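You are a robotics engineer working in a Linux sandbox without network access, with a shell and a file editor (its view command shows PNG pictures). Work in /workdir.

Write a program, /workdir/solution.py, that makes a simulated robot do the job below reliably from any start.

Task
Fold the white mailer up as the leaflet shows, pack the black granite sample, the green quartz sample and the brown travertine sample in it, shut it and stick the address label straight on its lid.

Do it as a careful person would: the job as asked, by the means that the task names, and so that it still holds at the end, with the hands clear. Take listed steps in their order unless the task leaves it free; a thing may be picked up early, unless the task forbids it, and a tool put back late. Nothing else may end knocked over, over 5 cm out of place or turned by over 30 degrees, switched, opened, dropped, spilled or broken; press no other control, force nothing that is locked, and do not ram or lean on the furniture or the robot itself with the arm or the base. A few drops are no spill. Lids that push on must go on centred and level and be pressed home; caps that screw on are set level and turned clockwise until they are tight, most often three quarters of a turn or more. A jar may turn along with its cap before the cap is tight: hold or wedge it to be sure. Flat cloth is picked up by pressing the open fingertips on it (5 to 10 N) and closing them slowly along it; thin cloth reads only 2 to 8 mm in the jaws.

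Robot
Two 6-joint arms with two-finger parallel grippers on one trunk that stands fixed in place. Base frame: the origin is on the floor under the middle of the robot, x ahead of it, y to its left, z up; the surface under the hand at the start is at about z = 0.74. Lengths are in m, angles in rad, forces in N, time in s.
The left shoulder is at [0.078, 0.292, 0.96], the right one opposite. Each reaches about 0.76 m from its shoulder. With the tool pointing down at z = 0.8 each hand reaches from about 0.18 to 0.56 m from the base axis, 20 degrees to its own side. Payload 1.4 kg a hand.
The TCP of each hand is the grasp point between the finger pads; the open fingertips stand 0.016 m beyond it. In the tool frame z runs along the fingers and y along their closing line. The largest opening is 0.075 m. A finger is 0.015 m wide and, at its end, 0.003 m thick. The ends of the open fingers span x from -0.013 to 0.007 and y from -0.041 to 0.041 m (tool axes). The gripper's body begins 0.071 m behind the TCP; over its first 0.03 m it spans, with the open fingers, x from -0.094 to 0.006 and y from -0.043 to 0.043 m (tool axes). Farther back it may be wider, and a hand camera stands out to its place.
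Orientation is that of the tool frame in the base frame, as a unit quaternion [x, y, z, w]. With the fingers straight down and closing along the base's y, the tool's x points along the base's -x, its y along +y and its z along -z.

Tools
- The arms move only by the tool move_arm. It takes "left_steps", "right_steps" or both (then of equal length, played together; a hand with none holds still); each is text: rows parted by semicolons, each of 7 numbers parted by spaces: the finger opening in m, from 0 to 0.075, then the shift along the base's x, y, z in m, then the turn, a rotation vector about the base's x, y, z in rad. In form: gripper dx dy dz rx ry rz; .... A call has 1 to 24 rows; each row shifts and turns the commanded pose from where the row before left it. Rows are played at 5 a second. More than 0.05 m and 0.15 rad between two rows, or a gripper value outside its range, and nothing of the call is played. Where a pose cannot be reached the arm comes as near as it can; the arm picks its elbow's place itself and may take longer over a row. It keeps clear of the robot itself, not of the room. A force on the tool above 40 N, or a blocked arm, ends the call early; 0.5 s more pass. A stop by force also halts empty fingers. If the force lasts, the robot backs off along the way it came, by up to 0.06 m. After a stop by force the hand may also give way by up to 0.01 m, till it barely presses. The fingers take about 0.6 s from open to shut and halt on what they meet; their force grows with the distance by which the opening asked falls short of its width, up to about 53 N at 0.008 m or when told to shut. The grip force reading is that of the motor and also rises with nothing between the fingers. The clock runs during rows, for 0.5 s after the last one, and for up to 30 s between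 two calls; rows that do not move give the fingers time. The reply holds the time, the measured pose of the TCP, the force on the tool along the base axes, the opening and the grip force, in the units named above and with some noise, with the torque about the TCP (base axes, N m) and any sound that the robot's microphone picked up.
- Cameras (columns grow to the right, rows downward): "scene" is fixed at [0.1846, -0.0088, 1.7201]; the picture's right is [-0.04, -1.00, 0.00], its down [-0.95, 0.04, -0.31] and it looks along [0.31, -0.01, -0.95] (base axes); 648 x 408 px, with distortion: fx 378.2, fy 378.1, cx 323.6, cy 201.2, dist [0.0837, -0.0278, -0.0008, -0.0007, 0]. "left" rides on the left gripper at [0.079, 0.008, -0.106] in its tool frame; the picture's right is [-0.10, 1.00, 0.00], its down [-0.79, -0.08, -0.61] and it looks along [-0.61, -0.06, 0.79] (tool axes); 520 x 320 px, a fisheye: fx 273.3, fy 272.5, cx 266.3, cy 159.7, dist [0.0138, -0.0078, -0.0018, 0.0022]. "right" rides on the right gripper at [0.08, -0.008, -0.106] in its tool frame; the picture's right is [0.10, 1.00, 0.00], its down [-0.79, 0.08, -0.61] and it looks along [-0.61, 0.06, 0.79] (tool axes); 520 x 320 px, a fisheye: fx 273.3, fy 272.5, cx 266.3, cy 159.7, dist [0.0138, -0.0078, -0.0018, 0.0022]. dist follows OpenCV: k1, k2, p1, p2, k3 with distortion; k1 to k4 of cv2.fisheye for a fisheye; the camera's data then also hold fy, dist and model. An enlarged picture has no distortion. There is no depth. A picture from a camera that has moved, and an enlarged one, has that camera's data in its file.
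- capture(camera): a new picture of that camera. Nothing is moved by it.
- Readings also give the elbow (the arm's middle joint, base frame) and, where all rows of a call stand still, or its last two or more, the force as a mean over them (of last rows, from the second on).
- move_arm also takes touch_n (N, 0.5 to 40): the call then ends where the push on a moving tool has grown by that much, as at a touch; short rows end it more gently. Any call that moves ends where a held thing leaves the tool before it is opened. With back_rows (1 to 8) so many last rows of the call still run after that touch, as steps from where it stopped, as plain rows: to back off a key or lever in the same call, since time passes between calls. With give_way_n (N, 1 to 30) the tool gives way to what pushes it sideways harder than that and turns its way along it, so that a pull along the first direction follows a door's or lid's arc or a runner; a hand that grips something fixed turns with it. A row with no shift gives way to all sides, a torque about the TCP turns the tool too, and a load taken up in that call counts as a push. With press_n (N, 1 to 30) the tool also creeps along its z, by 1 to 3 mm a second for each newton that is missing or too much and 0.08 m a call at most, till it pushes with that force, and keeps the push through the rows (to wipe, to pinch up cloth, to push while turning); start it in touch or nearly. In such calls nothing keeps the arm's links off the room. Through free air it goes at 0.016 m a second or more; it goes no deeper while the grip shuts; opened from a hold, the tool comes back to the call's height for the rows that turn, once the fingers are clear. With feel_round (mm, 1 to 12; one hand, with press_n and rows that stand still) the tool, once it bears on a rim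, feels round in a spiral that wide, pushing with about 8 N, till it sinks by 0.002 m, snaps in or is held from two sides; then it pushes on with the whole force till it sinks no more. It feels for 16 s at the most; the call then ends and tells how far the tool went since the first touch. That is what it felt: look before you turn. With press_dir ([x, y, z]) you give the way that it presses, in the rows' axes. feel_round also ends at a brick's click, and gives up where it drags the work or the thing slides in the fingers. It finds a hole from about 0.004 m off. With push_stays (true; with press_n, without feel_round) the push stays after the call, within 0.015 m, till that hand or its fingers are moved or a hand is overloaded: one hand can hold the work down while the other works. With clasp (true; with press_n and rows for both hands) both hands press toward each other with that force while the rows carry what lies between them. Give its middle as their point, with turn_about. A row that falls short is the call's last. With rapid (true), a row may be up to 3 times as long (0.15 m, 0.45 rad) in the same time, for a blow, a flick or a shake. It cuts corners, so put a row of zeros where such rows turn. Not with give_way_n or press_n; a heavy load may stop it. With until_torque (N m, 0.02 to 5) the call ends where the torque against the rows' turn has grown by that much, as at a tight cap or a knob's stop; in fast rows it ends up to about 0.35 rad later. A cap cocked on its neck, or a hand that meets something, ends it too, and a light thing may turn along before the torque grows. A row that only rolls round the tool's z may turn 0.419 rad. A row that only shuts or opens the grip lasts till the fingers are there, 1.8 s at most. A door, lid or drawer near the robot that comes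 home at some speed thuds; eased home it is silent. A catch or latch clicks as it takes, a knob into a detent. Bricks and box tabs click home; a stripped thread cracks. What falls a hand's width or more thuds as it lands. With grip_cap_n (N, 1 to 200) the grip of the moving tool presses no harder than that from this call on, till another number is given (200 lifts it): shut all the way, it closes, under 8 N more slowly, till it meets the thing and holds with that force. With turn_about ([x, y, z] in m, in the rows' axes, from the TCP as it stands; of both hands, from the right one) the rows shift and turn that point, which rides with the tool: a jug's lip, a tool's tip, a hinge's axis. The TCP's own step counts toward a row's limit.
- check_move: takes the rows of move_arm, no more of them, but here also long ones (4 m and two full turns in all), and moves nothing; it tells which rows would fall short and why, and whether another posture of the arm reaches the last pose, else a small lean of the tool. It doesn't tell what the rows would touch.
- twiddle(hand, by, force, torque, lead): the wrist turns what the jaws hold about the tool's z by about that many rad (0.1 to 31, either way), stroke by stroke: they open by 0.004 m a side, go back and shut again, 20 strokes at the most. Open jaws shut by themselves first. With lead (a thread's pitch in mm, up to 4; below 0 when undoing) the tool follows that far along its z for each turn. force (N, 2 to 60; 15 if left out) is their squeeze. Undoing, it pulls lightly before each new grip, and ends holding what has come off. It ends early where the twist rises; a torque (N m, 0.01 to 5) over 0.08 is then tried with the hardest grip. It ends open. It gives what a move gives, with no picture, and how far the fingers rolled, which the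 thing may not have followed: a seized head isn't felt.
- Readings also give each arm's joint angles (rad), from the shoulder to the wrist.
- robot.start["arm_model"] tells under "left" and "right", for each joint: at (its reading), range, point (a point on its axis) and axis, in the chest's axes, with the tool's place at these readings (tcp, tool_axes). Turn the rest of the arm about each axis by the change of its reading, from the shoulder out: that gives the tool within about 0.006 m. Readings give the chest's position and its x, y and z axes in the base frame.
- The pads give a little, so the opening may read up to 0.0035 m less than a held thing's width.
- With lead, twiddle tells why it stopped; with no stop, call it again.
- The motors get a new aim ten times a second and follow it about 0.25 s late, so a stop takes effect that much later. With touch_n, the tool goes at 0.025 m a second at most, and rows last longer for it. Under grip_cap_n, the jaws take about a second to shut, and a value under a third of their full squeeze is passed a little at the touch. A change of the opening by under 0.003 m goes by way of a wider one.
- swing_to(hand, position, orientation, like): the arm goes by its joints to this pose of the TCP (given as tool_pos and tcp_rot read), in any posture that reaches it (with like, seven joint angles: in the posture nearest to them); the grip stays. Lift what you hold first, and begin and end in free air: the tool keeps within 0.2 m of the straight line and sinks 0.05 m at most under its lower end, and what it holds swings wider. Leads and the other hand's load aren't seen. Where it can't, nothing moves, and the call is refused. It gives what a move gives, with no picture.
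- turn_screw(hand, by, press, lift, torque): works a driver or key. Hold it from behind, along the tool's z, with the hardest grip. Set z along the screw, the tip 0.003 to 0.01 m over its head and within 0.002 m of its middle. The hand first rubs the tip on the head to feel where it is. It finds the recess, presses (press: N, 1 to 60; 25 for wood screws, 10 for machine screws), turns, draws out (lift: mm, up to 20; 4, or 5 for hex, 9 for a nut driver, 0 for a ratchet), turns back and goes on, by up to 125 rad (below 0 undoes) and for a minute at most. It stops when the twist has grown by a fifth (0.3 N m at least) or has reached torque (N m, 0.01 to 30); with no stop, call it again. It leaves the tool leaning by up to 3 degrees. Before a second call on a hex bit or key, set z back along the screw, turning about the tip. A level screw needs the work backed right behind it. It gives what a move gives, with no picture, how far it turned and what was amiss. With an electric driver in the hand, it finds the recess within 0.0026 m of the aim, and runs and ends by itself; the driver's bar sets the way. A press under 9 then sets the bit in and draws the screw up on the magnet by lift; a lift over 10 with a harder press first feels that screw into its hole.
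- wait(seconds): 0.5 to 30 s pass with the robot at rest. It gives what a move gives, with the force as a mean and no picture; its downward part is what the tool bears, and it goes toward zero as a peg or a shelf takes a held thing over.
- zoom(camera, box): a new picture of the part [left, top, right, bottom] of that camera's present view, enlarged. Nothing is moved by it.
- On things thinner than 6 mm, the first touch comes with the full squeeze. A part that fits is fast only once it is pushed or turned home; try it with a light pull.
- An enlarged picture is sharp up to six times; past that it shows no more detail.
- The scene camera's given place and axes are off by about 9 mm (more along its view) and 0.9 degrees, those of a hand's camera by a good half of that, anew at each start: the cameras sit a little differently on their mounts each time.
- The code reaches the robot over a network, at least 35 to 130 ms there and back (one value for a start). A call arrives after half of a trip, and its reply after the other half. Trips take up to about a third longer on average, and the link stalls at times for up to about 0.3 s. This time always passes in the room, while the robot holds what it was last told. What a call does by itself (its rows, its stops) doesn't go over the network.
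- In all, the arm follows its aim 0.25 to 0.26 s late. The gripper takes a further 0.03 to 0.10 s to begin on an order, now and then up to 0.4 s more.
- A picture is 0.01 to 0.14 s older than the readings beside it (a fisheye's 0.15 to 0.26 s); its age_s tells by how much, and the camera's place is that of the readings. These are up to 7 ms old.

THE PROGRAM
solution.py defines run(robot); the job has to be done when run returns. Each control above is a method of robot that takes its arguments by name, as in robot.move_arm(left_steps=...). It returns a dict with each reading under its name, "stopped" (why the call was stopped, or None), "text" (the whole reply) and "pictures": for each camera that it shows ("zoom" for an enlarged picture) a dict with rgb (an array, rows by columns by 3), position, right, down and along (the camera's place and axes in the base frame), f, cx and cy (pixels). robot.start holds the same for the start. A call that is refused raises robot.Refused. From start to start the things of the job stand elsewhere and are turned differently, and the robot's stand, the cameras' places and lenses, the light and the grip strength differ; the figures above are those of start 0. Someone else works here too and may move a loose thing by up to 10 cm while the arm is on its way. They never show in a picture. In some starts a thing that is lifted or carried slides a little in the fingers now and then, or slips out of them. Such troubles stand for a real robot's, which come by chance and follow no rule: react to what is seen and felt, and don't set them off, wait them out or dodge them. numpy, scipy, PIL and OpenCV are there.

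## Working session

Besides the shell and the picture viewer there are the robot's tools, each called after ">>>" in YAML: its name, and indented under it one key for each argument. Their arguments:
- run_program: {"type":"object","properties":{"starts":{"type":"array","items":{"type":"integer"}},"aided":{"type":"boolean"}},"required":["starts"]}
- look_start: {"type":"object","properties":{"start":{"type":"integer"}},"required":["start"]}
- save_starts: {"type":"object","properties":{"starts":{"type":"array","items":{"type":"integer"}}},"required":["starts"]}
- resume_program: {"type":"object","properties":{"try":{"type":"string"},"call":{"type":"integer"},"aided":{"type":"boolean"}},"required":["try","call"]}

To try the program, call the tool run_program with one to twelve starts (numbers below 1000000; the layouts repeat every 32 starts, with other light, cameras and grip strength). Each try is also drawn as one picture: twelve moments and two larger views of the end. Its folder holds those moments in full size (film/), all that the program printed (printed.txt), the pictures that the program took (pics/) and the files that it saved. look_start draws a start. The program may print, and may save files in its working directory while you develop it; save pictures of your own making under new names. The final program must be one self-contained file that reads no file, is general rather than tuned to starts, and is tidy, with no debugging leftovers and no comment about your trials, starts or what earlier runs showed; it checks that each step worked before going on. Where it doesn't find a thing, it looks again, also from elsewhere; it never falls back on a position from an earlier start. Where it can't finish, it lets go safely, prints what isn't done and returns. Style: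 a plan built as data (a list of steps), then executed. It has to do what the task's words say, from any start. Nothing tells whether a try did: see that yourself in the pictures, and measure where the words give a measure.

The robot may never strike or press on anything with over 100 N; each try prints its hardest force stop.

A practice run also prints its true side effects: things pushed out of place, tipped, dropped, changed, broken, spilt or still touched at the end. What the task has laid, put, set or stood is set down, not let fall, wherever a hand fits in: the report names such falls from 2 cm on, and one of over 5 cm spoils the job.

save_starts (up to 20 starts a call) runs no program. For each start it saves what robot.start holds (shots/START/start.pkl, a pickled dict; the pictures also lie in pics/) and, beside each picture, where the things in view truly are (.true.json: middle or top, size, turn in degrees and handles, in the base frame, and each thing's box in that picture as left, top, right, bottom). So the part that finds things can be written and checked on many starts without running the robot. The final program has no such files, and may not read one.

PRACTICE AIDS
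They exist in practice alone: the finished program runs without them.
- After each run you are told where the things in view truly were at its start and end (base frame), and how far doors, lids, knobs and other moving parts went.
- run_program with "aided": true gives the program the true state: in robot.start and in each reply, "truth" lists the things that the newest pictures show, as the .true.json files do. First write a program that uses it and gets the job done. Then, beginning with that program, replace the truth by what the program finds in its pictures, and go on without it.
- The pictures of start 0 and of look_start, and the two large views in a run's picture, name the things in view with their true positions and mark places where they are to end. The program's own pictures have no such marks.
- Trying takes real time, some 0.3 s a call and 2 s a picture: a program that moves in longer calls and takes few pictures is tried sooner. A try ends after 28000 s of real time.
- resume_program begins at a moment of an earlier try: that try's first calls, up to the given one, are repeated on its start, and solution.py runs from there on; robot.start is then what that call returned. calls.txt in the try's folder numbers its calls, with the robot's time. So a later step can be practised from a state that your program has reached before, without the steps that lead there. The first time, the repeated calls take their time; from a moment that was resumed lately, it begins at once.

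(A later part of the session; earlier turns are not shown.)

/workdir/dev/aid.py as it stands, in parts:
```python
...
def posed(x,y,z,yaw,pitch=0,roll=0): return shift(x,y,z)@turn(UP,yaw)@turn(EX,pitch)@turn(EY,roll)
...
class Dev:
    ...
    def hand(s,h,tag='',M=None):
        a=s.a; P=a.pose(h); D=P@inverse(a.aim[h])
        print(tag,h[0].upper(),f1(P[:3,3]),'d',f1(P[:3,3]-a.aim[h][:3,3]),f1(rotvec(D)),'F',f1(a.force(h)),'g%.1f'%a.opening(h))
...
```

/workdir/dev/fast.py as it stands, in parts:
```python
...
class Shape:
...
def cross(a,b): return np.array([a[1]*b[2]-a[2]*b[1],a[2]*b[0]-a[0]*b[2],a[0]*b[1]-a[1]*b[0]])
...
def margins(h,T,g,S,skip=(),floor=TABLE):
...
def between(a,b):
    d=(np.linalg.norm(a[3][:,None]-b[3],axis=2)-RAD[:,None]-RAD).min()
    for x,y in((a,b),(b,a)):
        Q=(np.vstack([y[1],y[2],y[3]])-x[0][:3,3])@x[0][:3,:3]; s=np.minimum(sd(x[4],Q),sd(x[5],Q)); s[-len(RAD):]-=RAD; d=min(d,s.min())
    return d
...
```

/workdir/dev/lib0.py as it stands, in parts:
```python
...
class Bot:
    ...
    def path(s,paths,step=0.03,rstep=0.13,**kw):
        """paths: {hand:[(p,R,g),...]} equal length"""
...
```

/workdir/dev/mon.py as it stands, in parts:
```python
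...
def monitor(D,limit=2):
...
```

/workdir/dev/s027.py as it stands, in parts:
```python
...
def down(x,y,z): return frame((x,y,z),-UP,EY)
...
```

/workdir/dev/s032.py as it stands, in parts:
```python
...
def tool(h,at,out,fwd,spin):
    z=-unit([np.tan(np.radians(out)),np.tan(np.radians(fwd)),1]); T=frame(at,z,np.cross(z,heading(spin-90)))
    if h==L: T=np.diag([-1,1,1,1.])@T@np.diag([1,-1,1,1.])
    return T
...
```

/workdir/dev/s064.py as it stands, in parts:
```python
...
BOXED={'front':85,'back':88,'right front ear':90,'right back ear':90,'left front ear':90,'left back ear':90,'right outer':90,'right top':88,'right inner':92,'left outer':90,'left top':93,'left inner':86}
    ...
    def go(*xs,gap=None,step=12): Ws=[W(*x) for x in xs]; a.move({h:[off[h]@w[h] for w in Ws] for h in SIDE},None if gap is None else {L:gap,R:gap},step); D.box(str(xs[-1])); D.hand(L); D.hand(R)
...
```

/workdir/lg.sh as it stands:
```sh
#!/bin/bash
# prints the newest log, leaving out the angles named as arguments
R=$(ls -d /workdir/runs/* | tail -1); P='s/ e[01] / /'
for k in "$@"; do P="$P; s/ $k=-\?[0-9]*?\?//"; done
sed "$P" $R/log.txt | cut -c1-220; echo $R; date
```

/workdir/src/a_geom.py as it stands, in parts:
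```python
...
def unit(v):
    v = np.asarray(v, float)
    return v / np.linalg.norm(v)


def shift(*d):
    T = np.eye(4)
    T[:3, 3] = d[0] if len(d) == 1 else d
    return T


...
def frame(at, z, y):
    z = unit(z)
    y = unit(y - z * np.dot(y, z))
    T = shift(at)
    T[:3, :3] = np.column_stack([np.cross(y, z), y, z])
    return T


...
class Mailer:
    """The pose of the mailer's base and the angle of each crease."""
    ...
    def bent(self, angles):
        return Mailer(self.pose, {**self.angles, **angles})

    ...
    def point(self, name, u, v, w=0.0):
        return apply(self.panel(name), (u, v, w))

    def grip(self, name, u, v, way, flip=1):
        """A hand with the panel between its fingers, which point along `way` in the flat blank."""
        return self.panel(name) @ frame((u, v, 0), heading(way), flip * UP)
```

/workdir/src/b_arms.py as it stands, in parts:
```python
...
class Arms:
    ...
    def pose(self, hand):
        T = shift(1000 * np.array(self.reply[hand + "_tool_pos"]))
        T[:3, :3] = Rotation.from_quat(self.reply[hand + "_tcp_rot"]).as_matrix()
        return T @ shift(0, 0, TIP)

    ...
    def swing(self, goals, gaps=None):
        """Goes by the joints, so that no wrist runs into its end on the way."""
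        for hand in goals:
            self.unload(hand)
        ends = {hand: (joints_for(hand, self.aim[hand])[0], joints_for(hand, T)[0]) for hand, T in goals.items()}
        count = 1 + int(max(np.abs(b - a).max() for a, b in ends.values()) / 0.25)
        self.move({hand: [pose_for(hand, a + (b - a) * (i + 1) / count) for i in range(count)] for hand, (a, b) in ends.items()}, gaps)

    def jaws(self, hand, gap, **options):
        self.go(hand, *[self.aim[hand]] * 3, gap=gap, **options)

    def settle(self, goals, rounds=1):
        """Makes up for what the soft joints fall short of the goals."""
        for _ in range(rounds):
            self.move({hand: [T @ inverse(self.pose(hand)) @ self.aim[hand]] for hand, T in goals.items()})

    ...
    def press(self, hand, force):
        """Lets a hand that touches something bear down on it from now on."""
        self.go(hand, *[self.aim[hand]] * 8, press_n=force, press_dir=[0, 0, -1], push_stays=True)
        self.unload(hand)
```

```bash
cd /workdir/dev; for f in s025.py s027.py s030.py s032.py s034.py s040.py s042.py s047.py; do echo "#### $f"; cat $f; done; sed -n 1,40p plan.py; cat geo.py | head -30
```

```text
#### s025.py
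import sys; sys.path.insert(0,'/workdir/dev')
from aid import *
def down(x,y,z): return frame((x,y,z),-UP,EY)
def first(D,M):
    a=D.a
    a.swing({L:down(300,330,930),R:down(330,-230,930)},{R:0})
    H=M.pose@frame((35,0,1.5),(-0.35,0,-1),-EX)
    a.swing({R:shift(0,0,50)@H}); a.go(R,shift(0,0,15)@H); a.go(R,shift(0,0,-15)@H,touch_n=7); a.press(R,20); D.hand(R,'hold')
    g=60
    def P(s,h,lean,skew,yaw,cx=-6):
        return M.pose@shift(-237.3+s,0,h-1.5)@turn(EY,-lean)@turn(UP,-yaw)@turn(EX,skew)@frame((0,0,0),-UP,EX*-1)@shift(-cx,-g/2,0)
    print(P(0,0,0,0,0))
    a.swing({L:P(-14,60,12,-4,10)},{L:g}); a.unload(L); a.go(L,P(-14,15,12,-4,10)); a.go(L,P(-14,-15,12,-4,10),touch_n=6)
    z0=(a.pose(L)-P(-14,0,12,-4,10))[2,3]; print('z0',z0)
    S=shift(0,0,z0)
    a.go(L,*[S@P(*x) for x in [(20,-1,12,-4,10),(23,30,12,-4,10)]],step=6); D.box('lift')
    a.go(L,*[S@P(*x) for x in [(23,30,12,30,10),(23,30,12,30,-10),(23,30,25,0,-10,6),(23,30,45,0,0,6)]],step=14); D.box('walk')
    a.go(L,S@P(45,28,45,0,0,6),step=10); D.box('in')
    def G(o,t): return M.bent({'left outer':o,'left top':t,'left inner':t}).grip('left inner',-194,0,0,FL)
    FL=1 if (M.grip('left inner',0,0,0,1)[:3,0]@a.pose(L)[:3,0])>0 else -1; print('flip',FL)
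    a.go(L,G(22,13)@shift(0,-FL*-15,0) if False else G(22,13),gap=25,step=10); D.box('pre'); a.jaws(L,0); D.box('grip'); D.inhand(L,'left inner'); D.hand(L)
    a.go(L,*[G(o,t) for o,t in ((15,25),(8,37),(3,48),(2,58))],step=20); D.box('curl'); D.hand(L); D.inhand(L,'left inner')
    a.go(L,*[G(o,t) for o,t in ((3,45),(3,33),(3,23))],step=20); D.box('back')
    a.go(R,shift(0,0,60)@a.aim[R]); a.swing({R:down(300,-330,950)}); D.box('free')
    return FL
def run(robot):
    D=Dev(robot); a=D.a; M=D.M(); D.box()
    FL=first(D,M)
    C=M.bent({'left outer':-4,'left top':14,'left inner':14})
    def at(T): return C.at(T).grip('left inner',-194,0,0,FL)
    a.go(L,at(shift(0,0,120)@M.pose),step=20); D.box('up'); D.hand(L); D.inhand(L,'left inner')
    for T in (posed(420,-40,900,-80),posed(420,-40,920,-80,-20),posed(420,-40,900,-80,40)):
        print(joints_for(L,at(T)))
        a.swing({L:at(T)}); D.box('pose'); D.hand(L); D.inhand(L,'left inner'); robot.capture(camera='scene')
    robot.wait(seconds=10)
    a.swing({L:at(shift(0,0,100)@M.pose)}); a.go(L,at(M.pose)); D.box('down'); D.inhand(L,'left inner')
#### s027.py
import sys; sys.path.insert(0,'/workdir/dev')
from fast import *
def down(x,y,z): return frame((x,y,z),-UP,EY)
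def first(D,M):
    a=D.a
    a.swing({L:down(300,330,930),R:down(330,-230,930)},{R:0})
    H=M.pose@frame((35,0,1.5),(-0.35,0,-1),-EX)
    a.swing({R:shift(0,0,50)@H}); a.go(R,shift(0,0,15)@H); a.go(R,shift(0,0,-15)@H,touch_n=7); a.press(R,20)
    g=60
    def P(s,h,lean,skew,yaw,cx=-6):
        return M.pose@shift(-237.3+s,0,h-1.5)@turn(EY,-lean)@turn(UP,-yaw)@turn(EX,skew)@frame((0,0,0),-UP,EX*-1)@shift(-cx,-g/2,0)
    a.swing({L:P(-14,60,12,-4,10)},{L:g}); a.unload(L); a.go(L,P(-14,15,12,-4,10)); a.go(L,P(-14,-15,12,-4,10),touch_n=6)
    z0=(a.pose(L)-P(-14,0,12,-4,10))[2,3]; S=shift(0,0,z0)
    a.go(L,*[S@P(*x) for x in [(20,-1,12,-4,10),(23,30,12,-4,10)]],step=6); D.box('lift')
    a.go(L,*[S@P(*x) for x in [(23,30,12,30,10),(23,30,12,30,-10),(23,30,25,0,-10,6),(23,28,45,0,0,6),(25,26,64,0,0,6),(45,18,64,0,0,6)]],step=14); D.box('walk')
    a.go(L,M.bent({'left outer':8,'left top':9,'left inner':9}).grip('left inner',-194,0,0,-1),gap=25,step=10); a.jaws(L,0); D.box('grip'); D.inhand(L,'left inner')
    a.go(R,shift(0,0,80)@a.aim[R]); a.swing({R:down(300,-330,950)},{R:60})
def carried(T,A): return Mailer(T,droop(T,A))
def GL(M): return M.grip('left inner',-194,0,0,-1)
def front(D,M):
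    a=D.a
    a.go(L,shift(0,0,170)@a.aim[L],step=20); D.box('up')
    P0=np.array((428,-3,960,-40,-18,32.)); P1=np.array((439,-32,958,-77,59,25.))
    def at(t,ang): return carried(fposed(*(P0+(P1-P0)*t)),{'front':ang})
    def GR(m): return m.grip('front',50,-96,90,-1)
    m=at(0,0); a.swing({L:GL(m),R:GR(m)@shift(0,0,-70)}); a.settle({L:GL(m)}); D.box('P0'); print(m.angles); D.r.capture(camera='scene'); D.r.capture(camera='right')
    print('err of R grip',f1((inverse(GR(m))@GR(D.M()))[:3,3]))
    a.go(R,GR(m)); a.jaws(R,0); D.box('gripped'); D.inhand(R,'front')
    for ts in ((.1,.2,.3),(.4,.5,.6),(.7,.8,.9,1)):
        ms=[at(t,135*t) for t in ts]; a.move({L:[GL(m) for m in ms],R:[GR(m) for m in ms]},step=20); D.box('tw'); D.hand(L); D.hand(R)
    D.r.capture(camera='scene')
    ms=[at(t,135*t) for t in (.9,.8,.7,.63)]; a.move({L:[GL(m) for m in ms],R:[GR(m) for m in ms]},step=20); D.box('back')
    a.jaws(R,40); a.go(R,a.aim[R]@shift(0,0,-70)); D.box('free'); D.inhand(L,'left inner'); D.r.capture(camera='scene')
def run(robot):
    D=Dev(robot); a=D.a; M=D.M(); D.box()
    first(D,M); front(D,M)
#### s030.py
import sys; sys.path.insert(0,'/workdir/dev')
from s027 import *
def hinged(x,y,h,yaw,slope,p): return shift(x,y,TABLE+h)@turn(UP,yaw)@turn(EY,slope)@turn(EX,p)@shift(0,-54,0)
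def back(D,hold=20):
    a=D.a
    def G(x,h,yaw,slope,p): return GL(Mailer(hinged(x,-63,h,yaw,slope,p)))
    a.swing({L:G(450,270,-86,20,-45),R:down(250,-380,960)}); D.box('start'); D.r.capture(camera='scene')
    for x in ((435,170,-89,16,-50),(410,100,-91,12,-58),(400,70,-93,10,-75),(400,55,-94,8,-95),(400,45,-94,8,-115),(400,45,-94,8,-135),(400,45,-94,8,-145)):
        a.go(L,G(*x),step=20); D.box(str(x)); D.hand(L); print(f1(np.degrees(a.reply['left_joint angles'])))
    D.r.capture(camera='scene'); D.r.wait(seconds=hold)
    for x in ((400,50,-94,8,-115),(400,60,-94,10,-90),(400,110,-92,14,-70),(420,180,-86,20,-30),(420,180,-80,20,0)):
        a.go(L,G(*x),step=20); D.box(str(x))
    D.r.capture(camera='scene')
#### s032.py
import sys; sys.path.insert(0,'/workdir/dev')
from s030 import *
def tool(h,at,out,fwd,spin):
    z=-unit([np.tan(np.radians(out)),np.tan(np.radians(fwd)),1]); T=frame(at,z,np.cross(z,heading(spin-90)))
    if h==L: T=np.diag([-1,1,1,1.])@T@np.diag([1,-1,1,1.])
    return T
def setdown(D,B):
    a=D.a; G=GL(Mailer(B,{'left outer':8,'left top':9,'left inner':9}))
    a.swing({L:shift(0,0,150)@G}); a.go(L,shift(0,0,10)@G,step=15); a.settle({L:G}); D.box('down'); a.jaws(L,30); a.go(L,a.aim[L]@shift(0,0,-55),step=15); a.go(L,shift(0,0,100)@a.aim[L]); D.box('let go')
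def hold(D,h,M,u=35,v=0,out=35,fwd=0,spin=70):
    a=D.a; H=M.pose@tool(h,(u,v,1.5),out,fwd,spin); U=shift(0,0,110)@H
    a.swing({h:U},{h:0}); a.go(h,shift(0,0,20)@H); a.settle({h:shift(0,0,20)@H}); a.go(h,shift(0,0,-30)@a.aim[h],touch_n=7); a.press(h,18); D.hand(h,'hold')
EAR={'front':((32,-12,-60),(25,0,-60),(22,18,-60)),'back':((45,0,-20),(38,-12,-40),(30,-25,-60))}
def ear(D,h,end,peak=140,wait=8):
    a=D.a; M=D.M(); n='%s %s ear'%(h,end); j=-1 if end=='front' else 1; w0=M.angles[end]
    def P(ang,w=-5,r=120):
        wall=np.interp(ang,(0,20,60,100),(w0,w0+12,w0+12,w0))
        m=Mailer(np.eye(4),M.angles).bent({n:ang,end:wall}); p0,p1=(m.point(n,SIDE[h]*r,j*x,w)*[SIDE[h],1,1] for x in (57,100))
        tip=p0+(p1-p0)*max((12-p0[2])/(p1[2]-p0[2]),0.2)
        return M.pose@tool(h,tip,*[np.interp(ang,(0,75,150),c) for c in zip(*EAR[end])])
    S=P(0,-16); U=shift(0,0,30)@S@shift(0,0,-70); a.swing({h:U},{h:0}); a.go(h,shift(0,0,10)@S); a.settle({h:S}); D.hand(h,'at ear'); off=shift((a.aim[h]-S)[:3,3])
    for angs in ((0,20),(40,),(60,80),(100,120),(peak,)):
        a.go(h,*[off@P(x) for x in angs],step=12); D.box(n+str(angs)); D.hand(h)
    D.r.wait(seconds=wait)
    a.go(h,*[off@P(x) for x in (115,90,65,50)],step=15); a.go(h,shift(0,0,30)@off@P(45,-12)@shift(0,0,-70)); D.box('rest')
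#### s034.py
import sys; sys.path.insert(0,'/workdir/dev')
from s032 import *
def mir(T): return np.diag([-1,1,1,1.])@T@np.diag([1,-1,1,1.])
def sided(h,T): return T if h==R else mir(T)
def raise_side(D,h):
    a=D.a; M=D.M(); g=60
    def P(s,hh,lean,skew,yaw,cx=-6):
        return M.pose@sided(h,mir(shift(-237.3+s,0,hh-1.5)@turn(EY,-lean)@turn(UP,-yaw)@turn(EX,skew)@frame((0,0,0),-UP,-EX)@shift(-cx,-g/2,0)))
    a.swing({h:P(-14,110,12,-4,10)},{h:g}); a.go(h,P(-14,15,12,-4,10)); a.settle({h:P(-14,15,12,-4,10)}); o=(a.aim[h]-P(-14,15,12,-4,10))[:3,3]; a.go(h,shift(0,0,-30)@a.aim[h],touch_n=6)
    z0=(a.pose(h)-P(-14,0,12,-4,10))[2,3]; S=shift(o[0],o[1],z0); print('z0',z0,o)
    a.go(h,*[S@P(*x) for x in [(20,-1,12,-4,10),(23,30,12,-4,10)]],step=6); D.box('lift')
    a.go(h,*[S@P(*x) for x in [(23,30,12,30,10),(23,30,12,30,-10),(23,30,25,0,-10,6),(23,30,45,0,0,6),(35,35,50,0,0,6)]],step=14); D.box('walk')
    def Q(phi,lean,r=118): return M.pose@sided(h,tool(R,(83+r*np.cos(np.radians(phi))+3,0,r*np.sin(np.radians(phi))),lean,0,0)@shift(0,g/2,0))
    for phi,lean in ((30,50),(45,45),(60,40),(75,30),(90,20),(102,10)):
        a.go(h,Q(phi,lean),step=15); D.box('phi %d'%phi)
    D.r.wait(seconds=6); a.go(h,Q(80,25),Q(60,40),Q(45,45),step=15); a.go(h,a.aim[h]@shift(0,0,-60)); D.box('raised')
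def roll_side(D,h,v=-5):
    a=D.a; M=D.M()
    def Q(u,hh,lean,fwd,g=75): return M.pose@sided(h,tool(R,(u,v,hh),lean,fwd,0)@shift(0,-g/2,0))
    phi=np.radians(50); S=Q(83+130*np.cos(phi)+25,130*np.sin(phi)-10,30,-10)
    a.go(h,S@shift(0,0,-70)@shift(0,-30,0),gap=75); a.go(h,S@shift(0,-30,0),S); a.settle({h:S}); off=shift((a.aim[h]-S)[:3,3]); D.box('outside')
    for x in ((125,122,25,-15),(88,132,20,-20),(55,125,20,-25),(33,106,20,-25),(22,80,20,-25),(18,55,10,-25),(16,30,3,-25),(16,14,0,-25)):
        a.go(h,off@Q(*x),step=12); D.box(str(x)); D.hand(h)
    D.r.capture(camera=h); D.r.capture(camera='scene')
    for g in (55,40,28,18,10,6):
        a.go(h,off@Q(86-g,14,0,-25,g),gap=g,step=8,grip_cap_n=25); D.box('g %d'%g); D.hand(h)
    D.r.capture(camera=h)
    a.go(h,off@Q(60,14,0,-25,40),gap=40); D.box('open'); a.go(h,shift(0,0,100)@a.aim[h]); D.box('done'); D.r.capture(camera=h); D.r.capture(camera='scene')
def curl(D,h,M,off,v=-5):
    a=D.a
    def Q(u,hh,lean,fwd,g=75): return M.pose@sided(h,tool(R,(u,v,hh),lean,fwd,0)@shift(0,-g/2,0))
    for th,lean,g in ((200,12,75),(220,5,58),(235,0,44),(248,0,32),(258,0,22)):
        u,hh=80+57*np.cos(np.radians(th))-2,79+57*np.sin(np.radians(th))
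        a.go(h,off@Q(u,hh,lean,-25,g),gap=g,step=8,grip_cap_n=25); D.box('th %d'%th); D.hand(h)
    for g in (14,9,5):
        a.go(h,*[off@Q(80+g/2-g,23,0,-25,g)]*2,gap=g,step=8); D.box('g %d'%g); D.hand(h); print(a.reply[h+'_gripper_force'])
    D.r.capture(camera=h)
    a.go(h,*[off@Q(65,23,0,-25,30)]*3,gap=30); D.box('open'); a.go(h,shift(0,0,100)@a.aim[h]); D.box('done'); D.r.capture(camera=h); D.r.capture(camera='scene')
#### s040.py
import sys; sys.path.insert(0,'/workdir/dev')
from s034 import *
WALL={'back':(1,(55,75,110,150),((92,73,9,-11),(92,69,14,-14),(65,59,20,-18),(60,35,10,-16))),'front':(-1,(30,90,150),((0,28,0,52),(0,12,-29,30),(0,10,-25,0)))}
def wall(D,n,w0,force=20,wait=8):
    a=D.a; M=D.M(); j,keys,ori=WALL[n]
    def P(ang,w=-5):
        u,*o=[np.interp(ang,keys,c) for c in zip(*ori)]
        return M.pose@tool(R,Mailer(np.eye(4),{n:ang}).point(n,u,j*116,w),*o)
    S=P(w0,-20); U=M.pose@tool(R,Mailer(np.eye(4),{n:w0}).point(n,170,114,-25),55,-7,-10) if j>0 else shift(0,0,60)@S
    a.swing({R:shift(0,0,30)@U},{R:0}); a.go(R,U,S); a.settle({R:S}); D.hand(R,'at wall'); D.box()
    for angs in ((w0,w0+15),(100,),(115,128)):
        a.go(R,*[P(x) for x in angs],step=12); D.box(n+str(angs)); D.hand(R)
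    for x in (138,146,154,162,170):
        a.go(R,P(x),step=4); D.box(n+str(x)); D.hand(R)
        if a.force(R)[2]>force: break
    D.r.wait(seconds=wait); D.box('held')
    a.go(R,*[P(x) for x in (135,115,95,80)],step=15); a.go(R,P(75,-20)); a.go(R,U,shift(0,0,60)@U); D.box('rest')
#### s042.py
import sys; sys.path.insert(0,'/workdir/dev')
from s034 import *
def wall(D,h,w0,force=20,wait=8):
    a=D.a; M=D.M(); n='front'; keys=(45,90,150); ori=((-35,10,-37,80),(-35,30,-40,65),(-35,25,-25,40))
    def P(ang,w=-5):
        u,*o=[np.interp(ang,keys,c) for c in zip(*ori)]
        return M.pose@tool(h,Mailer(np.eye(4),{n:ang}).point(n,u,-119,w),*o)
    S=P(w0,-20); U=shift(0,0,60)@S
    a.swing({h:U},{h:0}); a.go(h,S); D.hand(h,'at wall'); D.box()
    for angs in ((w0,w0+15),(105,),(115,128)):
        a.go(h,*[P(x) for x in angs],step=12); D.box(n+str(angs)); D.hand(h)
    for x in (138,146,152,158,164,170):
        a.go(h,P(x),step=4); D.box(n+str(x)); D.hand(h)
        if a.force(h)[2]>force: break
    D.r.wait(seconds=wait); D.box('held')
    a.go(h,*[P(x) for x in (135,115,95,80)],step=15); a.go(h,P(75,-20)); a.go(h,shift(0,0,60)@a.aim[h]); D.box('rest')
def ear(D,h,end,e0=0,peak=145,wait=8):
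    a=D.a; M=D.M(); n='%s %s ear'%(h,end); j=-1 if end=='front' else 1; w0=M.angles[end]
    def P(ang,w=-5,r=120):
        wall=np.interp(ang,(0,20,60,100),(w0,min(w0+12,93),min(w0+12,93),w0))
        m=Mailer(np.eye(4),M.angles).bent({n:ang,end:wall}); p0,p1=(m.point(n,SIDE[h]*r,j*x,w)*[SIDE[h],1,1] for x in (57,100))
        tip=p0+(p1-p0)*max((14-p0[2])/(p1[2]-p0[2]),0.2)
        return M.pose@tool(h,tip,*[np.interp(ang,(0,75,150),c) for c in zip(*EAR[end])])
    S=P(e0,-16); U=shift(0,0,30)@S@shift(0,0,-70); a.swing({h:U},{h:0}); a.go(h,shift(0,0,20)@S); a.settle({h:shift(0,0,20)@S}); off=shift((a.aim[h]-shift(0,0,20)@S)[:3,3]); D.hand(h,'at ear')
    a.go(h,off@S)
    for angs in ((e0,20),(40,),(60,80),(100,120),(peak,)):
        a.go(h,*[off@P(x) for x in angs],step=12); D.box(n+str(angs))
    D.r.wait(seconds=wait)
    a.go(h,*[off@P(x) for x in (115,90,65,50)],step=15); a.go(h,shift(0,0,30)@off@P(45,-12)@shift(0,0,-70)); D.box('rest')
#### s047.py
import sys; sys.path.insert(0,'/workdir/dev')
from s044 import *
def loose(D,h,v=-5):
    a=D.a; M=D.M()
    def Q(u,hh,lean,g=75): return M.pose@sided(h,tool(R,(u,v,hh),lean,-25,0)@shift(0,-g/2,0))
    S=Q(200,85,30); a.swing({h:S@shift(0,-30,-70)},{h:75}); a.go(h,S@shift(0,-30,0)); a.settle({h:S@shift(0,-30,0)}); off=shift((a.aim[h]-S@shift(0,-30,0))[:3,3]); a.go(h,off@S); D.box('outside'); D.hand(h)
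    for x in ((125,122,25),(88,132,20),(55,125,20),(33,106,20),(22,80,20)):
        a.go(h,off@Q(*x),step=12); D.box(str(x))
    for th,lean,g in ((200,12,75),(220,5,58),(235,0,44),(248,0,32),(254,0,24)):
        u,hh=80+57*np.cos(np.radians(th))-2,79+57*np.sin(np.radians(th))
        a.go(h,off@Q(u,hh,lean,g),gap=g,step=8,grip_cap_n=25); D.box('th %d'%th)
    D.hand(h); return off
def wingpush(D,h,w0):
    a=D.a; M=D.M()
    def P(th,lid=0,w=-5): return M.pose@tool(h,Mailer(np.eye(4),{'back':th,'lid':lid}).point('right wing',110,186,w),38,-15,-75)
    S=P(w0,0,-25); a.swing({h:S@shift(0,0,-80)},{h:0}); a.go(h,S); a.settle({h:S}); off=shift((a.aim[h]-S)[:3,3]); D.hand(h,'behind'); D.box()
    for th,lid in ((w0+10,0),(85,4),(93,8),(93,16)):
        a.go(h,off@P(th,lid),step=8); D.box('wing %d'%th)
    return lambda: (a.go(h,off@P(80,0,-15)),a.go(h,a.aim[h]@shift(0,0,-80)))
def frontup(D,h,w0):
    a=D.a; M=D.M()
    def P(ang,w=-5): return M.pose@tool(h,Mailer(np.eye(4),{'front':ang}).point('front',40,-116,w),22,-45,77)
    off=hover(D,h,P(w0,-18),25,0,70); a.go(h,off@P(w0,-18))
    for x in (82,92,100,108):
        a.go(h,off@P(x),step=6); D.box('front %d'%x); D.hand(h)
    return lambda:(a.go(h,off@P(70,-15)),a.go(h,shift(0,0,70)@a.aim[h]))
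import sys,pickle,json
sys.path.insert(0,'/workdir/dev')
exec(open('/workdir/src/a_geom.py').read())
np.set_printoptions(precision=1,suppress=True,linewidth=200)
import geo as _g
from scipy.spatial import cKDTree
def ik(h,T):
    """returns margins(deg) dict-like array [j2,j3,j4,j5,j6], reach margin mm, capsule points"""
    W=apply(T,(-44,0,-166.3-16)); sy=300 if h==L else -300
    az=np.arctan2(W[1]-sy,W[0]-60); er=np.array([np.cos(az),np.sin(az),0]); et=np.array([-er[1],er[0],0])
    z=T[:3,2]; zt=z@et; q5=np.degrees(np.arcsin(np.clip(zt,-1,1)))
    best=None
    l=z-zt*et; l/=np.linalg.norm(l)+1e-9
    phi=np.arctan2(-l[2],l@er); n=np.sin(phi)*er+np.cos(phi)*UP
    q6=np.degrees(np.arctan2(np.cross(n,-T[:3,0])@z,-T[:3,0]@n))
    P4=W-74*l; S=np.array([60,sy,960.])+20*er
    r=(P4-S)@er; hh=P4[2]-960; D=np.hypot(r,hh); a,b=264,252.2
    reach=a+b-D; Dc=np.clip(D,30,a+b-0.01)
    q2=np.arctan2(r,hh)-np.arccos((a*a+Dc*Dc-b*b)/(2*a*Dc))
    E=S+a*(np.sin(q2)*er+np.cos(q2)*UP)
    f=P4-E; fp=np.arctan2(-f[2],f@er)+np.arctan2(60,245)
    q3=fp-q2+np.pi/2; q4=phi-fp
    q=np.array([np.degrees(az),np.degrees(q2),np.degrees(q3),np.degrees(q4),q5,q6])
    m=min(118-q[1],q[1]+88,175-q[2],88-abs(q[3]),88-abs(q[4]),118-abs(q[5]),reach-8)
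    return q,m,(S,E,P4,W,n)
_HP={}
def hand_cloud(h,g):
    k=(h,round(g))
    if k not in _HP:
        P=_g.hand_pts(g/1000,h,parts=True); P={n:v*1000-[0,0,16] for n,v in P.items()}
        _HP[k]=(np.vstack([P['f1'],P['f2']])[::2],np.vstack([P['body'],P['cam']]))
    return _HP[k]
def arm_spheres(h,T):
    q,m,(S,E,P4,W,n)=ik(h,T)
    C=[(E+(P4-E)*t,40) for t in np.linspace(0,0.85,6)]+[(P4,36),(W+n*40,35),(W,33)]+[(S+(E-S)*t,42) for t in (0.4,0.7)]
    return np.array([c for c,_ in C]),np.array([r for _,r in C],float)
_ED={}
for n,(_,_,_,o) in PANELS.items():
    o=np.array(o,float); d=np.roll(o,-1,0)-o; N=np.stack([d[:,1],-d[:,0]],1); N/=np.linalg.norm(N,axis=1)[:,None]
    if (N[0]@(o.mean(0)-o[0]))>0: N=-N
from kin import *
PROF=np.array([[0,-6,2.5],[10,-17,5],[20,-27,7],[35,-42,13],[50,-62,21],[58,-88,25],[70,-94,28]],float)
def finger_pts(step=5):
    out=[]
    for d in np.arange(0,70.1,step):
        xb=np.interp(d,PROF[:,0],PROF[:,1]); t=np.interp(d,PROF[:,0],PROF[:,2])
        for x in np.linspace(xb,6,max(2,int((6-xb)/step/1.5)+1)):
            out+= [[x,0,16-d],[x,t,16-d]]
    return np.array(out)
def boxpts(x,y,z,step=12):
    a=[np.linspace(*r,max(2,int(abs(r[1]-r[0])/step)+1)) for r in (x,y,z)]
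    P=np.stack(np.meshgrid(*a),-1).reshape(-1,3)
    m=np.zeros(len(P),bool)
    for i,r in enumerate((x,y,z)): m|=np.isclose(P[:,i],r[0])|np.isclose(P[:,i],r[1])
    return P[m]
def cyl(c,ax,r,l0,l1,step=15):
    ax=unit(ax); u=unit(np.cross(ax,[0.3,0.5,0.81])); v=np.cross(ax,u); n=max(6,int(2*np.pi*r/step)); t=np.arange(n)*2*np.pi/n
    return np.concatenate([np.array(c)+l*ax+r*(np.cos(t)[:,None]*u+np.sin(t)[:,None]*v) for l in np.linspace(l0,l1,max(2,int(abs(l1-l0)/step)+1))])
FP=finger_pts()
BODY=np.vstack([boxpts((-94,6),(-45,45),(-80,-54)),cyl([-44,0,0],[0,0,1],31,-200,-80),boxpts((-94,-70),(-16,16),(-110,-80))])
def hand_pts(g,h='right',parts=False):
    f1=FP+[0,g*500,0]; f2=f1*[1,-1,1]
    s=-1 if h=='right' else 1
    cam=np.vstack([boxpts((-14,80),(s*8-5,s*8+5),(-124,-114)),boxpts((72,100),(s*8-13,s*8+13),(-128,-102))])
    if parts: return dict(f1=f1/1000,f2=f2/1000,body=BODY/1000,cam=cam/1000)
    return np.vstack([f1,f2,BODY,cam])/1000
def arm_caps(k,q):
    p,R,P,A=k.fk(q)
    j5=P[4]-A[4]*((P[4]-P[3])@A[4])
    return [(P[1],P[2],0.04),(P[2],P[3],0.04),(P[3]-A[3]*0.02,P[3]+A[3]*0.02,0.033),(P[3],j5,0.035),(j5,P[4]+(P[4]-j5)*0.7,0.033)]
```

```bash
cd /workdir; cat > dev/s067.py <<'E'
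import sys; sys.path.insert(0,'/workdir/dev')
from s064 import *
def shutlid(D,la=28,peak=62):
    a=D.a; M=D.M(); off=shift((a.aim[R]-M.bent({'lid':la,'flap':0}).grip('flap',38,233+25,270,1))[:3,3])
    def G(f,la=la): return M.bent({'lid':la,'flap':f}).grip('flap',38,233+25,270,1)
    def T(la,w=4): return M.pose@tool(L,Mailer(np.eye(4),{**M.angles,'lid':la}).point('lid',25,128.5+58,-w),40,-10,0)
    a.go(R,*[shift(0,0,-3)@off@G(f) for f in (10,20,30,40,50,peak)],step=12); D.box('twist'); D.r.wait(seconds=5)
    a.go(R,*[shift(0,0,-3)@off@G(f,l) for f,l in ((53,35),(44,42),(36,49))],step=12); D.box('closer'); D.hand(R)
    S=T(45,25); a.swing({L:shift(0,0,30)@S},{L:0}); a.go(L,S); a.settle({L:S}); ol=shift((a.aim[L]-S)[:3,3]); a.go(L,ol@T(45)); D.box('L on lid')
    a.go(R,off@G(36,45)); a.jaws(R,40); D.box('open'); a.go(R,a.aim[R]@shift(0,0,-55)); D.box('twisted')
    def F(v,h,tilt): return M.pose@tool(R,(20,v,h-1.5),15,-tilt,0)
    S=F(-120,185,0); a.swing({R:shift(-20,0,0)@S},{R:0}); a.go(R,S); a.settle({R:S}); off=shift((a.aim[R]-S)[:3,3]); D.box('over flap')
    for x in ((-118,150,0),(-114,125,3),(-104,105,8),(-88,94,18),(-70,91,28),(-54,90,36),(-40,90,40)):
        a.go(R,off@F(*x),step=8); D.box(str(x))
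    D.hand(R); D.hand(L); D.r.capture(camera='scene')
    for x in (52,58,65):
        a.go(L,ol@T(x),step=6); D.box(str(x))
    a.go(R,a.aim[R]@shift(0,0,-60)); D.box('R out')
    a.go(L,ol@T(72),ol@T(80),ol@T(86),step=8); D.box('86'); D.hand(L); a.go(L,ol@T(110),touch_n=9); D.box('touch'); D.hand(L); a.press(L,14); D.box('pressed'); D.r.wait(seconds=8)
    a.go(L,shift(0,0,60)@a.aim[L],step=6); D.box('off'); D.r.wait(seconds=5); D.box('later')
E
cat > solution.py <<'E'
import sys; sys.path.insert(0,'/workdir/dev')
from s067 import *
@guarded
def run(D):
    a=D.a; D.T.M=M=Mailer(posed(426,-69,741.5,-95),{**BOXED,'lid':29,'left wing':87,'right wing':87}); a.gap[L]=24; a.gap[R]=0; monitor(D)
    D.skip={h:(h+' wing','flap','lid') for h in SIDE}
    shutlid(D); a.swing({L:down(300,300,950),R:down(300,-330,950)}); D.r.capture(camera='scene')
E
```

```text
(no output)
```

>>> resume_program:
  try: "064_start12"
  call: 314
  aided: true

```text
start 12: the program ran to its end; ended at 646 s after 33 calls; force stops 0; side effects: none; picture: runs/067_start12/film.png
truly, at the start (base frame, m): white mailer middle [0.388, -0.075, 0.741], turned -77.0 degrees; black granite sample middle [0.343, 0.238, 0.748], turned 100.0 degrees; white mailer inside top [0.392, -0.074, 0.743], turned -77.0 degrees; green quartz sample middle [0.49, 0.26, 0.748], turned -29.0 degrees; brown travertine sample middle [0.6, 0.201, 0.748], turned 55.0 degrees; address label middle [0.621, -0.328, 0.8], turned -96.0 degrees; white mailer front wall middle [0.299, -0.095, 0.741], turned to -0.0 degrees (shut 90.0, open 0.0); white mailer left inner wall middle [0.342, 0.122, 0.741], turned to 0.0 degrees (shut 90.0, open 0.0); white mailer left wall top middle [0.351, 0.083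, 0.741], turned to 0.0 degrees (shut 90.0, open 0.0); white mailer right front ear middle [0.323, -0.197, 0.741], turned to -0.0 degrees (shut 90.0, open 0.0); white mailer left front ear middle [0.277, 0.006, 0.741], turned to -0.0 degrees (shut 90.0, open 0.0); white mailer left outer wall middle [0.361, 0.043, 0.741], turned to -0.0 degrees (shut 90.0, open 0.0); white mailer right outer wall middle [0.415, -0.193, 0.741], turned to -0.0 degrees (shut 90.0, open 0.0); white mailer left back ear middle [0.452, 0.047, 0.741], turned to 0.0 degrees (shut 90.0, open 0.0); white mailer back wall middle [0.477, -0.054, 0.741], turned to -0.0 degrees (shut 90.0, open 0.0); white mailer right wall top middle [0.424, -0.233, 0.741], turned to 0.0 degrees (shut 90.0, open 0.0)
truly, at the end (base frame, m): white mailer middle [0.464, -0.074, 0.741], turned -74.0 degrees; address label middle [0.621, -0.328, 0.8], turned -96.0 degrees; white mailer tuck flap middle [0.384, -0.097, 0.836], turned to 16.3 degrees (shut 90.0, open 0.0); white mailer right front ear middle [0.453, -0.161, 0.78], turned to 89.4 degrees (shut 90.0, open 0.0); white mailer right wall top middle [0.485, -0.152, 0.817], turned to 88.1 degrees (shut 90.0, open 0.0); white mailer right lid wing middle [0.48, -0.145, 0.8], turned to 89.0 degrees (shut 90.0, open 0.0); white mailer right outer wall middle [0.486, -0.155, 0.779], turned to 89.6 degrees (shut 90.0, open 0.0); white mailer right inner wall middle [0.484, -0.148, 0.78], turned to 91.3 degrees (shut 90.0, open 0.0); white mailer front wall middle [0.408, -0.09, 0.778], turned to 84.5 degrees (shut 90.0, open 0.0); white mailer lid middle [0.465, -0.074, 0.827], turned to 77.1 degrees (shut 90.0, open 0.0); white mailer left wall top middle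 [0.442, 0.003, 0.816], turned to 93.0 degrees (shut 90.0, open 0.0); white mailer left front ear middle [0.41, -0.006, 0.78], turned to 89.5 degrees (shut 90.0, open 0.0); white mailer left lid wing middle [0.441, -0.005, 0.8], turned to 89.0 degrees (shut 90.0, open 0.0); white mailer left outer wall middle [0.441, 0.006, 0.779], turned to 89.6 degrees (shut 90.0, open 0.0); white mailer left inner wall middle [0.443, -0.001, 0.779], turned to 86.4 degrees (shut 90.0, open 0.0); label feeder middle [0.656, -0.332, 0.77], turned -96.0 degrees
truly, parts that move: white mailer front wall turns from 90 (shut) to 0 (open) degrees: -0 at the start, -0 to 85.2 on the way, 84.5 at the end; white mailer left inner wall turns from 90 (shut) to 0 (open) degrees: 0 at the start, 0 to 86.4 on the way, 86.4 at the end; white mailer left wall top turns from 90 (shut) to 0 (open) degrees: 0 at the start, 0 to 95 on the way, 93 at the end; white mailer right front ear turns from 90 (shut) to 0 (open) degrees: -0 at the start, -0 to 89.4 on the way, 89.4 at the end; white mailer left front ear turns from 90 (shut) to 0 (open) degrees: -0 at the start, -0 to 89.5 on the way, 89.5 at the end; white mailer left outer wall turns from 90 (shut) to 0 (open) degrees: -0 at the start, -0 to 89.6 on the way, 89.6 at the end; white mailer right outer wall turns from 90 (shut) to 0 (open) degrees: -0 at the start, -0 to 89.6 on the way, 89.6 at the end; white mailer left back ear turns from 90 (shut) to 0 (open) degrees: 0 at the start, 0 to 0 on the way, 0 at the end
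```

```bash
cd /workdir; ./lg.sh RBE RFE RI RO RT LBE LFE LI LO LT
```

```text
      ! shutlid:7 R joint -0 
   twist t=582 (429 -72 742) (-96 0 0) back=88? flap=60 front=85 LW=86 lid=30 RW=87
   closer t=590 (426 -67 742) (-95 0 0) back=88? flap=37 front=85 LW=88 lid=50 RW=88
 R (377 -107 897) d (-5 -3 8) (-1 -1 -1) F (-3 0 7) g2.2
      ! shutlid:9 L body -13 lid L other -1 
   L on lid t=596 (433 -84 742) (-98 0 0) back=88? flap=31 front=85? LW=88 lid=54 RW=88
   open t=599 (434 -75 742) (-96 0 0) back=87 flap=28 front=85? LW=88 lid=52 RW=88
   twisted t=600 (434 -75 742) (-96 0 0) back=87 flap=28 front=85 LW=88 lid=52 RW=88
      ! shutlid:12 R other 6 
   over flap t=606 (439 -81 742) (-91 0 0) back=88 flap=32 front=85 LW=88 lid=48 RW=88
   (-118, 150, 0) t=608 (439 -81 742) (-91 0 0) back=88 flap=32 front=85 LW=88 lid=48 RW=88
   (-114, 125, 3) t=609 (439 -81 742) (-91 0 0) back=88 flap=32 front=85 LW=88 lid=48 RW=88
   (-104, 105, 8) t=610 (439 -81 742) (-91 0 0) back=88 flap=44 front=85 LW=88 lid=48 RW=88
   (-88, 94, 18) t=612 (441 -81 742) (-90 0 0) back=88 flap=51 front=85 LW=88 lid=48 RW=88
   (-70, 91, 28) t=613 (446 -82 742) (-86 0 0) back=88 flap=54 front=85 LW=88 lid=49 RW=88?
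   (-54, 90, 36) t=615 (452 -82 742) (-83 0 0) back=88 flap=57 front=85 LW=88 lid=49 RW=88?
   (-40, 90, 40) t=616 (464 -71 742) (-75 0 0) back=88 flap=50 front=85 LW=88 lid=52 RW=88
 R (370 -96 820) d (-14 -11 -10) (-3 4 0) F (-5 -1 2) g0.0
 L (463 -52 869) d (16 -6 9) (-2 -4 1) F (4 1 3) g0.0
   52 t=617 (464 -71 742) (-75 0 0) back=88 flap=50 front=85 LW=88 lid=52 RW=88
   58 t=618 (464 -71 742) (-75 0 0) back=88 flap=47 front=85 LW=88 lid=54 RW=88
   65 t=619 (464 -71 742) (-75 0 0) back=88 flap=45 front=85 LW=89 lid=55 RW=89
   R out t=620 (464 -71 742) (-75 0 0) back=88 flap=26 front=85 LW=89 lid=68 RW=89
   86 t=622 (464 -70 742) (-75 0 0) back=90 flap=26 front=85 LW=89 lid=82 RW=89
 L (435 -50 833) d (9 -5 8) (-2 -2 0) F (4 -2 2) g0.0
   touch t=623 (464 -70 742) (-75 0 0) back=91 flap=25 front=85 LW=89 lid=86 RW=89
 L (434 -51 826) d (0 0 0) (0 -0 0) F (-0 1 1) g0.0
   pressed t=625 (464 -74 742) (-74 0 0) back=91 flap=17 front=85 LW=89 lid=87 RW=89
   off t=637 (464 -74 742) (-74 0 0) back=91 flap=16 front=84 LW=89 lid=77 RW=89
   later t=637 (464 -74 742) (-74 0 0) back=91 flap=16 front=84 LW=89 lid=77 RW=89
/workdir/runs/067_start12
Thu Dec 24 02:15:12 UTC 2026
```

```bash
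cd /workdir; cat > dev/s068.py <<'E'
import sys; sys.path.insert(0,'/workdir/dev')
from s064 import *
def wedge(M,la,f,s,r,out=38,u=-12,wa=4,wb=4,open_to=None,slope=None):
    m=M.bent({'lid':la,'flap':f}); A=m.point('lid',u,128.5+s,-wa); B=m.point('flap',u,233+r,-wb)
    if open_to: B=A+open_to*M.pose[:3,:3]@[0,-np.cos(np.radians(slope)),np.sin(np.radians(slope))]
    y=unit(B-A); U=M.pose[:3,0]; d=np.cross(U,y); z=np.cos(np.radians(out))*d*np.sign(-d[2])+np.sin(np.radians(out))*U
    T=frame((A+B)/2,z,y)
    if T[:3,0]@U>0: T=frame((A+B)/2,z,-y)
    return T,min(75,np.linalg.norm(B-A))
WEDGE=[(46,40,86,55),(46,55,84,55),(46,70,80,54),(46,85,76,53),(46,100,72,51),(46,112,70,50),(46,120,70,49),(52,120,70,48),(58,116,70,46),(63,112,70,43)]
if __name__=='__main__':
    M=Mailer(posed(426,-69,741.5,-95),{**BOXED,'left wing':88,'right wing':88})
    O=margins(R,M.bent({'lid':46,'flap':38}).grip('flap',38,258,270,1),0,None)[1]
    for out in (25,38,48):
      for x in WEDGE[::2]:
        T,g=wedge(M,*x,out=out); m,b=margins(L,T,g,Shape(M.pose,{**M.angles,'lid':x[0],'flap':x[1]})); print(out,x,'g%.0f'%g,{k:round(v) for k,v in m.items()},round(between(b,O)),f1(b[6]))
def shutlid(D,la=28,peak=62):
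    a=D.a; M=D.M(); off=shift((a.aim[R]-M.bent({'lid':la,'flap':0}).grip('flap',38,233+25,270,1))[:3,3])
    def G(f,la=la): return M.bent({'lid':la,'flap':f}).grip('flap',38,233+25,270,1)
    a.go(R,*[shift(0,0,-3)@off@G(f) for f in (10,20,30,40,50,peak)],step=12); D.box('twist'); D.r.wait(seconds=5)
    a.go(R,*[shift(0,0,-3)@off@G(f,l) for f,l in ((53,35),(44,42),(40,46))],step=12); D.box('closer'); D.hand(R)
    S,g=wedge(M,*WEDGE[0]); U=shift(0,0,15)@S; a.swing({L:shift(0,150,0)@U},{L:g}); a.go(L,shift(0,60,5)@U,U); a.settle({L:U}); ol=shift((a.aim[L]-U)[:3,3]); a.go(L,ol@S); D.box('L on lid'); D.hand(L)
    a.jaws(R,40); D.box('open'); a.go(R,a.aim[R]@shift(0,0,-55)); a.go(R,shift(0,-120,0)@a.aim[R]); D.box('twisted')
    for x in WEDGE[1:]:
        T,g=wedge(M,*x); a.go(L,ol@T,gap=g,step=6); D.box(str(x)); D.hand(L)
    for la,sl in ((66,-3),(74,0),(82,3),(87,5)):
        T,g=wedge(M,la,90,72,40,open_to=75,slope=sl); a.go(L,ol@T,gap=g,step=6); D.box(str(la))
    D.hand(L); a.go(L,shift(0,0,-25)@a.aim[L],touch_n=9); D.box('touch'); D.hand(L); a.press(L,14); D.box('pressed'); D.r.wait(seconds=8)
    a.go(L,shift(0,0,60)@a.aim[L],step=6); D.box('off'); D.r.wait(seconds=5); D.box('later')
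E
python3 dev/s068.py
```

```text
25 (46, 40, 86, 55) g73 {'joint': -2, 'floor': 197, 'chest': 182, 'body': 42, 'fing': 0} 2 (-40 63 27 88 -29 51)
25 (46, 70, 80, 54) g71 {'joint': 31, 'floor': 193, 'chest': 155, 'body': 35, 'fing': 0} -2 (-44 39 74 49 -18 49)
25 (46, 100, 72, 51) g61 {'joint': 54, 'floor': 166, 'chest': 148, 'body': 26, 'fing': 0} -5 (-47 31 92 28 -8 50)
25 (46, 120, 70, 49) g50 {'joint': 66, 'floor': 149, 'chest': 131, 'body': 23, 'fing': 1} -8 (-49 28 103 12 -0 52)
25 (58, 116, 70, 46) g50 {'joint': 63, 'floor': 128, 'chest': 104, 'body': 24, 'fing': 1} -11 (-52 27 112 -1 5 53)
38 (46, 40, 86, 55) g73 {'joint': 16, 'floor': 175, 'chest': 181, 'body': 34, 'fing': -1} 3 (-36 47 60 64 -40 50)
38 (46, 70, 80, 54) g71 {'joint': 49, 'floor': 166, 'chest': 156, 'body': 28, 'fing': -1} -2 (-40 32 88 34 -29 50)
38 (46, 100, 72, 51) g61 {'joint': 60, 'floor': 150, 'chest': 146, 'body': 19, 'fing': 0} -4 (-42 27 103 13 -20 52)
38 (46, 120, 70, 49) g50 {'joint': 62, 'floor': 141, 'chest': 126, 'body': 15, 'fing': 0} -9 (-44 25 113 -2 -14 55)
38 (58, 116, 70, 46) g50 {'joint': 53, 'floor': 120, 'chest': 100, 'body': 16, 'fing': 0} -21 (-46 24 122 -15 -9 57)
48 (46, 40, 86, 55) g73 {'joint': 32, 'floor': 149, 'chest': 179, 'body': 27, 'fing': -1} 4 (-33 40 75 48 -48 47)
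48 (46, 70, 80, 54) g71 {'joint': 42, 'floor': 139, 'chest': 158, 'body': 19, 'fing': -1} 1 (-36 29 98 21 -38 49)
48 (46, 100, 72, 51) g61 {'joint': 49, 'floor': 124, 'chest': 148, 'body': 11, 'fing': -1} -9 (-38 25 111 2 -31 52)
48 (46, 120, 70, 49) g50 {'joint': 55, 'floor': 119, 'chest': 129, 'body': 7, 'fing': -1} -8 (-40 24 119 -12 -25 56)
48 (58, 116, 70, 46) g50 {'joint': 49, 'floor': 105, 'chest': 103, 'body': 8, 'fing': -1} -11 (-42 25 126 -25 -21 58)
```

```bash
cd /workdir; python3 - <<'E'
s=open('dev/s068.py').read()
s=s.replace("out=38,u=-12","out=42,u=-15")
s=s.replace("S,g=wedge(M,*WEDGE[0]); U=","S,g=wedge(M,46,40,80,55,open_to=16,slope=16,u=-25); U=")
s=s.replace("for x in WEDGE[1:]:","for x in [(46,20,84,53)]+WEDGE:")
open('dev/s068.py','w').write(s)
E
sed -i 's/s067/s068/' solution.py
```

```text
(no output)
```

>>> resume_program:
  try: "064_start12"
  call: 314
  aided: true

```text
start 12: the program ran to its end; ended at 600 s after 8 calls; force stops 0; side effects: sample box lid is still touched; picture: runs/068_start12/film.png
truly, at the start (base frame, m): white mailer middle [0.388, -0.075, 0.741], turned -77.0 degrees; black granite sample middle [0.343, 0.238, 0.748], turned 100.0 degrees; white mailer inside top [0.392, -0.074, 0.743], turned -77.0 degrees; green quartz sample middle [0.49, 0.26, 0.748], turned -29.0 degrees; brown travertine sample middle [0.6, 0.201, 0.748], turned 55.0 degrees; address label middle [0.621, -0.328, 0.8], turned -96.0 degrees; white mailer front wall middle [0.299, -0.095, 0.741], turned to -0.0 degrees (shut 90.0, open 0.0); white mailer left inner wall middle [0.342, 0.122, 0.741], turned to 0.0 degrees (shut 90.0, open 0.0); white mailer left wall top middle [0.351, 0.083, 0.741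], turned to 0.0 degrees (shut 90.0, open 0.0); white mailer right front ear middle [0.323, -0.197, 0.741], turned to -0.0 degrees (shut 90.0, open 0.0); white mailer left front ear middle [0.277, 0.006, 0.741], turned to -0.0 degrees (shut 90.0, open 0.0); white mailer left outer wall middle [0.361, 0.043, 0.741], turned to -0.0 degrees (shut 90.0, open 0.0); white mailer right outer wall middle [0.415, -0.193, 0.741], turned to -0.0 degrees (shut 90.0, open 0.0); white mailer left back ear middle [0.452, 0.047, 0.741], turned to 0.0 degrees (shut 90.0, open 0.0); white mailer back wall middle [0.477, -0.054, 0.741], turned to -0.0 degrees (shut 90.0, open 0.0); white mailer right wall top middle [0.424, -0.233, 0.741], turned to 0.0 degrees (shut 90.0, open 0.0)
truly, at the end (base frame, m): white mailer middle [0.427, -0.068, 0.741], turned -95.0 degrees; black granite sample middle [0.431, -0.063, 0.751], turned 85.0 degrees; white mailer inside top [0.431, -0.068, 0.743], turned -95.0 degrees; green quartz sample middle [0.431, -0.065, 0.767], turned -95.0 degrees; brown travertine sample middle [0.435, -0.067, 0.783], turned 85.0 degrees; address label middle [0.621, -0.328, 0.8], turned -96.0 degrees; white mailer tuck flap middle [0.376, -0.063, 0.893], turned to 33.4 degrees (shut 90.0, open 0.0); white mailer lid middle [0.448, -0.069, 0.852], turned to 51.2 degrees (shut 90.0, open 0.0); white mailer left lid wing middle [0.436, 0.005, 0.831], turned to 88.3 degrees (shut 90.0, open 0.0); white mailer left wall top middle [0.434, 0.012, 0.816], turned to 94.9 degrees (shut 90.0, open 0.0); white mailer right lid wing middle [0.423, -0.14, 0.831], turned to 88.5 degrees (shut 90.0, open 0.0); white mailer right wall top middle [0.421, -0.148, 0.817], turned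 to 88.1 degrees (shut 90.0, open 0.0); white mailer left inner wall middle [0.434, 0.009, 0.779], turned to 85.4 degrees (shut 90.0, open 0.0); white mailer right front ear middle [0.388, -0.145, 0.779], turned to 89.4 degrees (shut 90.0, open 0.0); white mailer left outer wall middle [0.434, 0.015, 0.779], turned to 89.6 degrees (shut 90.0, open 0.0); white mailer front wall middle [0.37, -0.063, 0.778], turned to 85.1 degrees (shut 90.0, open 0.0)
truly, parts that move: white mailer front wall turns from 90 (shut) to 0 (open) degrees: -0 at the start, -0 to 85.2 on the way, 85.1 at the end; white mailer left inner wall turns from 90 (shut) to 0 (open) degrees: 0 at the start, 0 to 85.4 on the way, 85.4 at the end; white mailer left wall top turns from 90 (shut) to 0 (open) degrees: 0 at the start, 0 to 95 on the way, 94.9 at the end; white mailer right front ear turns from 90 (shut) to 0 (open) degrees: -0 at the start, -0 to 89.4 on the way, 89.4 at the end; white mailer left front ear turns from 90 (shut) to 0 (open) degrees: -0 at the start, -0 to 89.4 on the way, 89.4 at the end; white mailer left outer wall turns from 90 (shut) to 0 (open) degrees: -0 at the start, -0 to 89.6 on the way, 89.6 at the end; white mailer right outer wall turns from 90 (shut) to 0 (open) degrees: -0 at the start, -0 to 89.6 on the way, 89.6 at the end; white mailer left back ear turns from 90 (shut) to 0 (open) degrees: 0 at the start, 0 to 0 on the way, 0 at the end
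```

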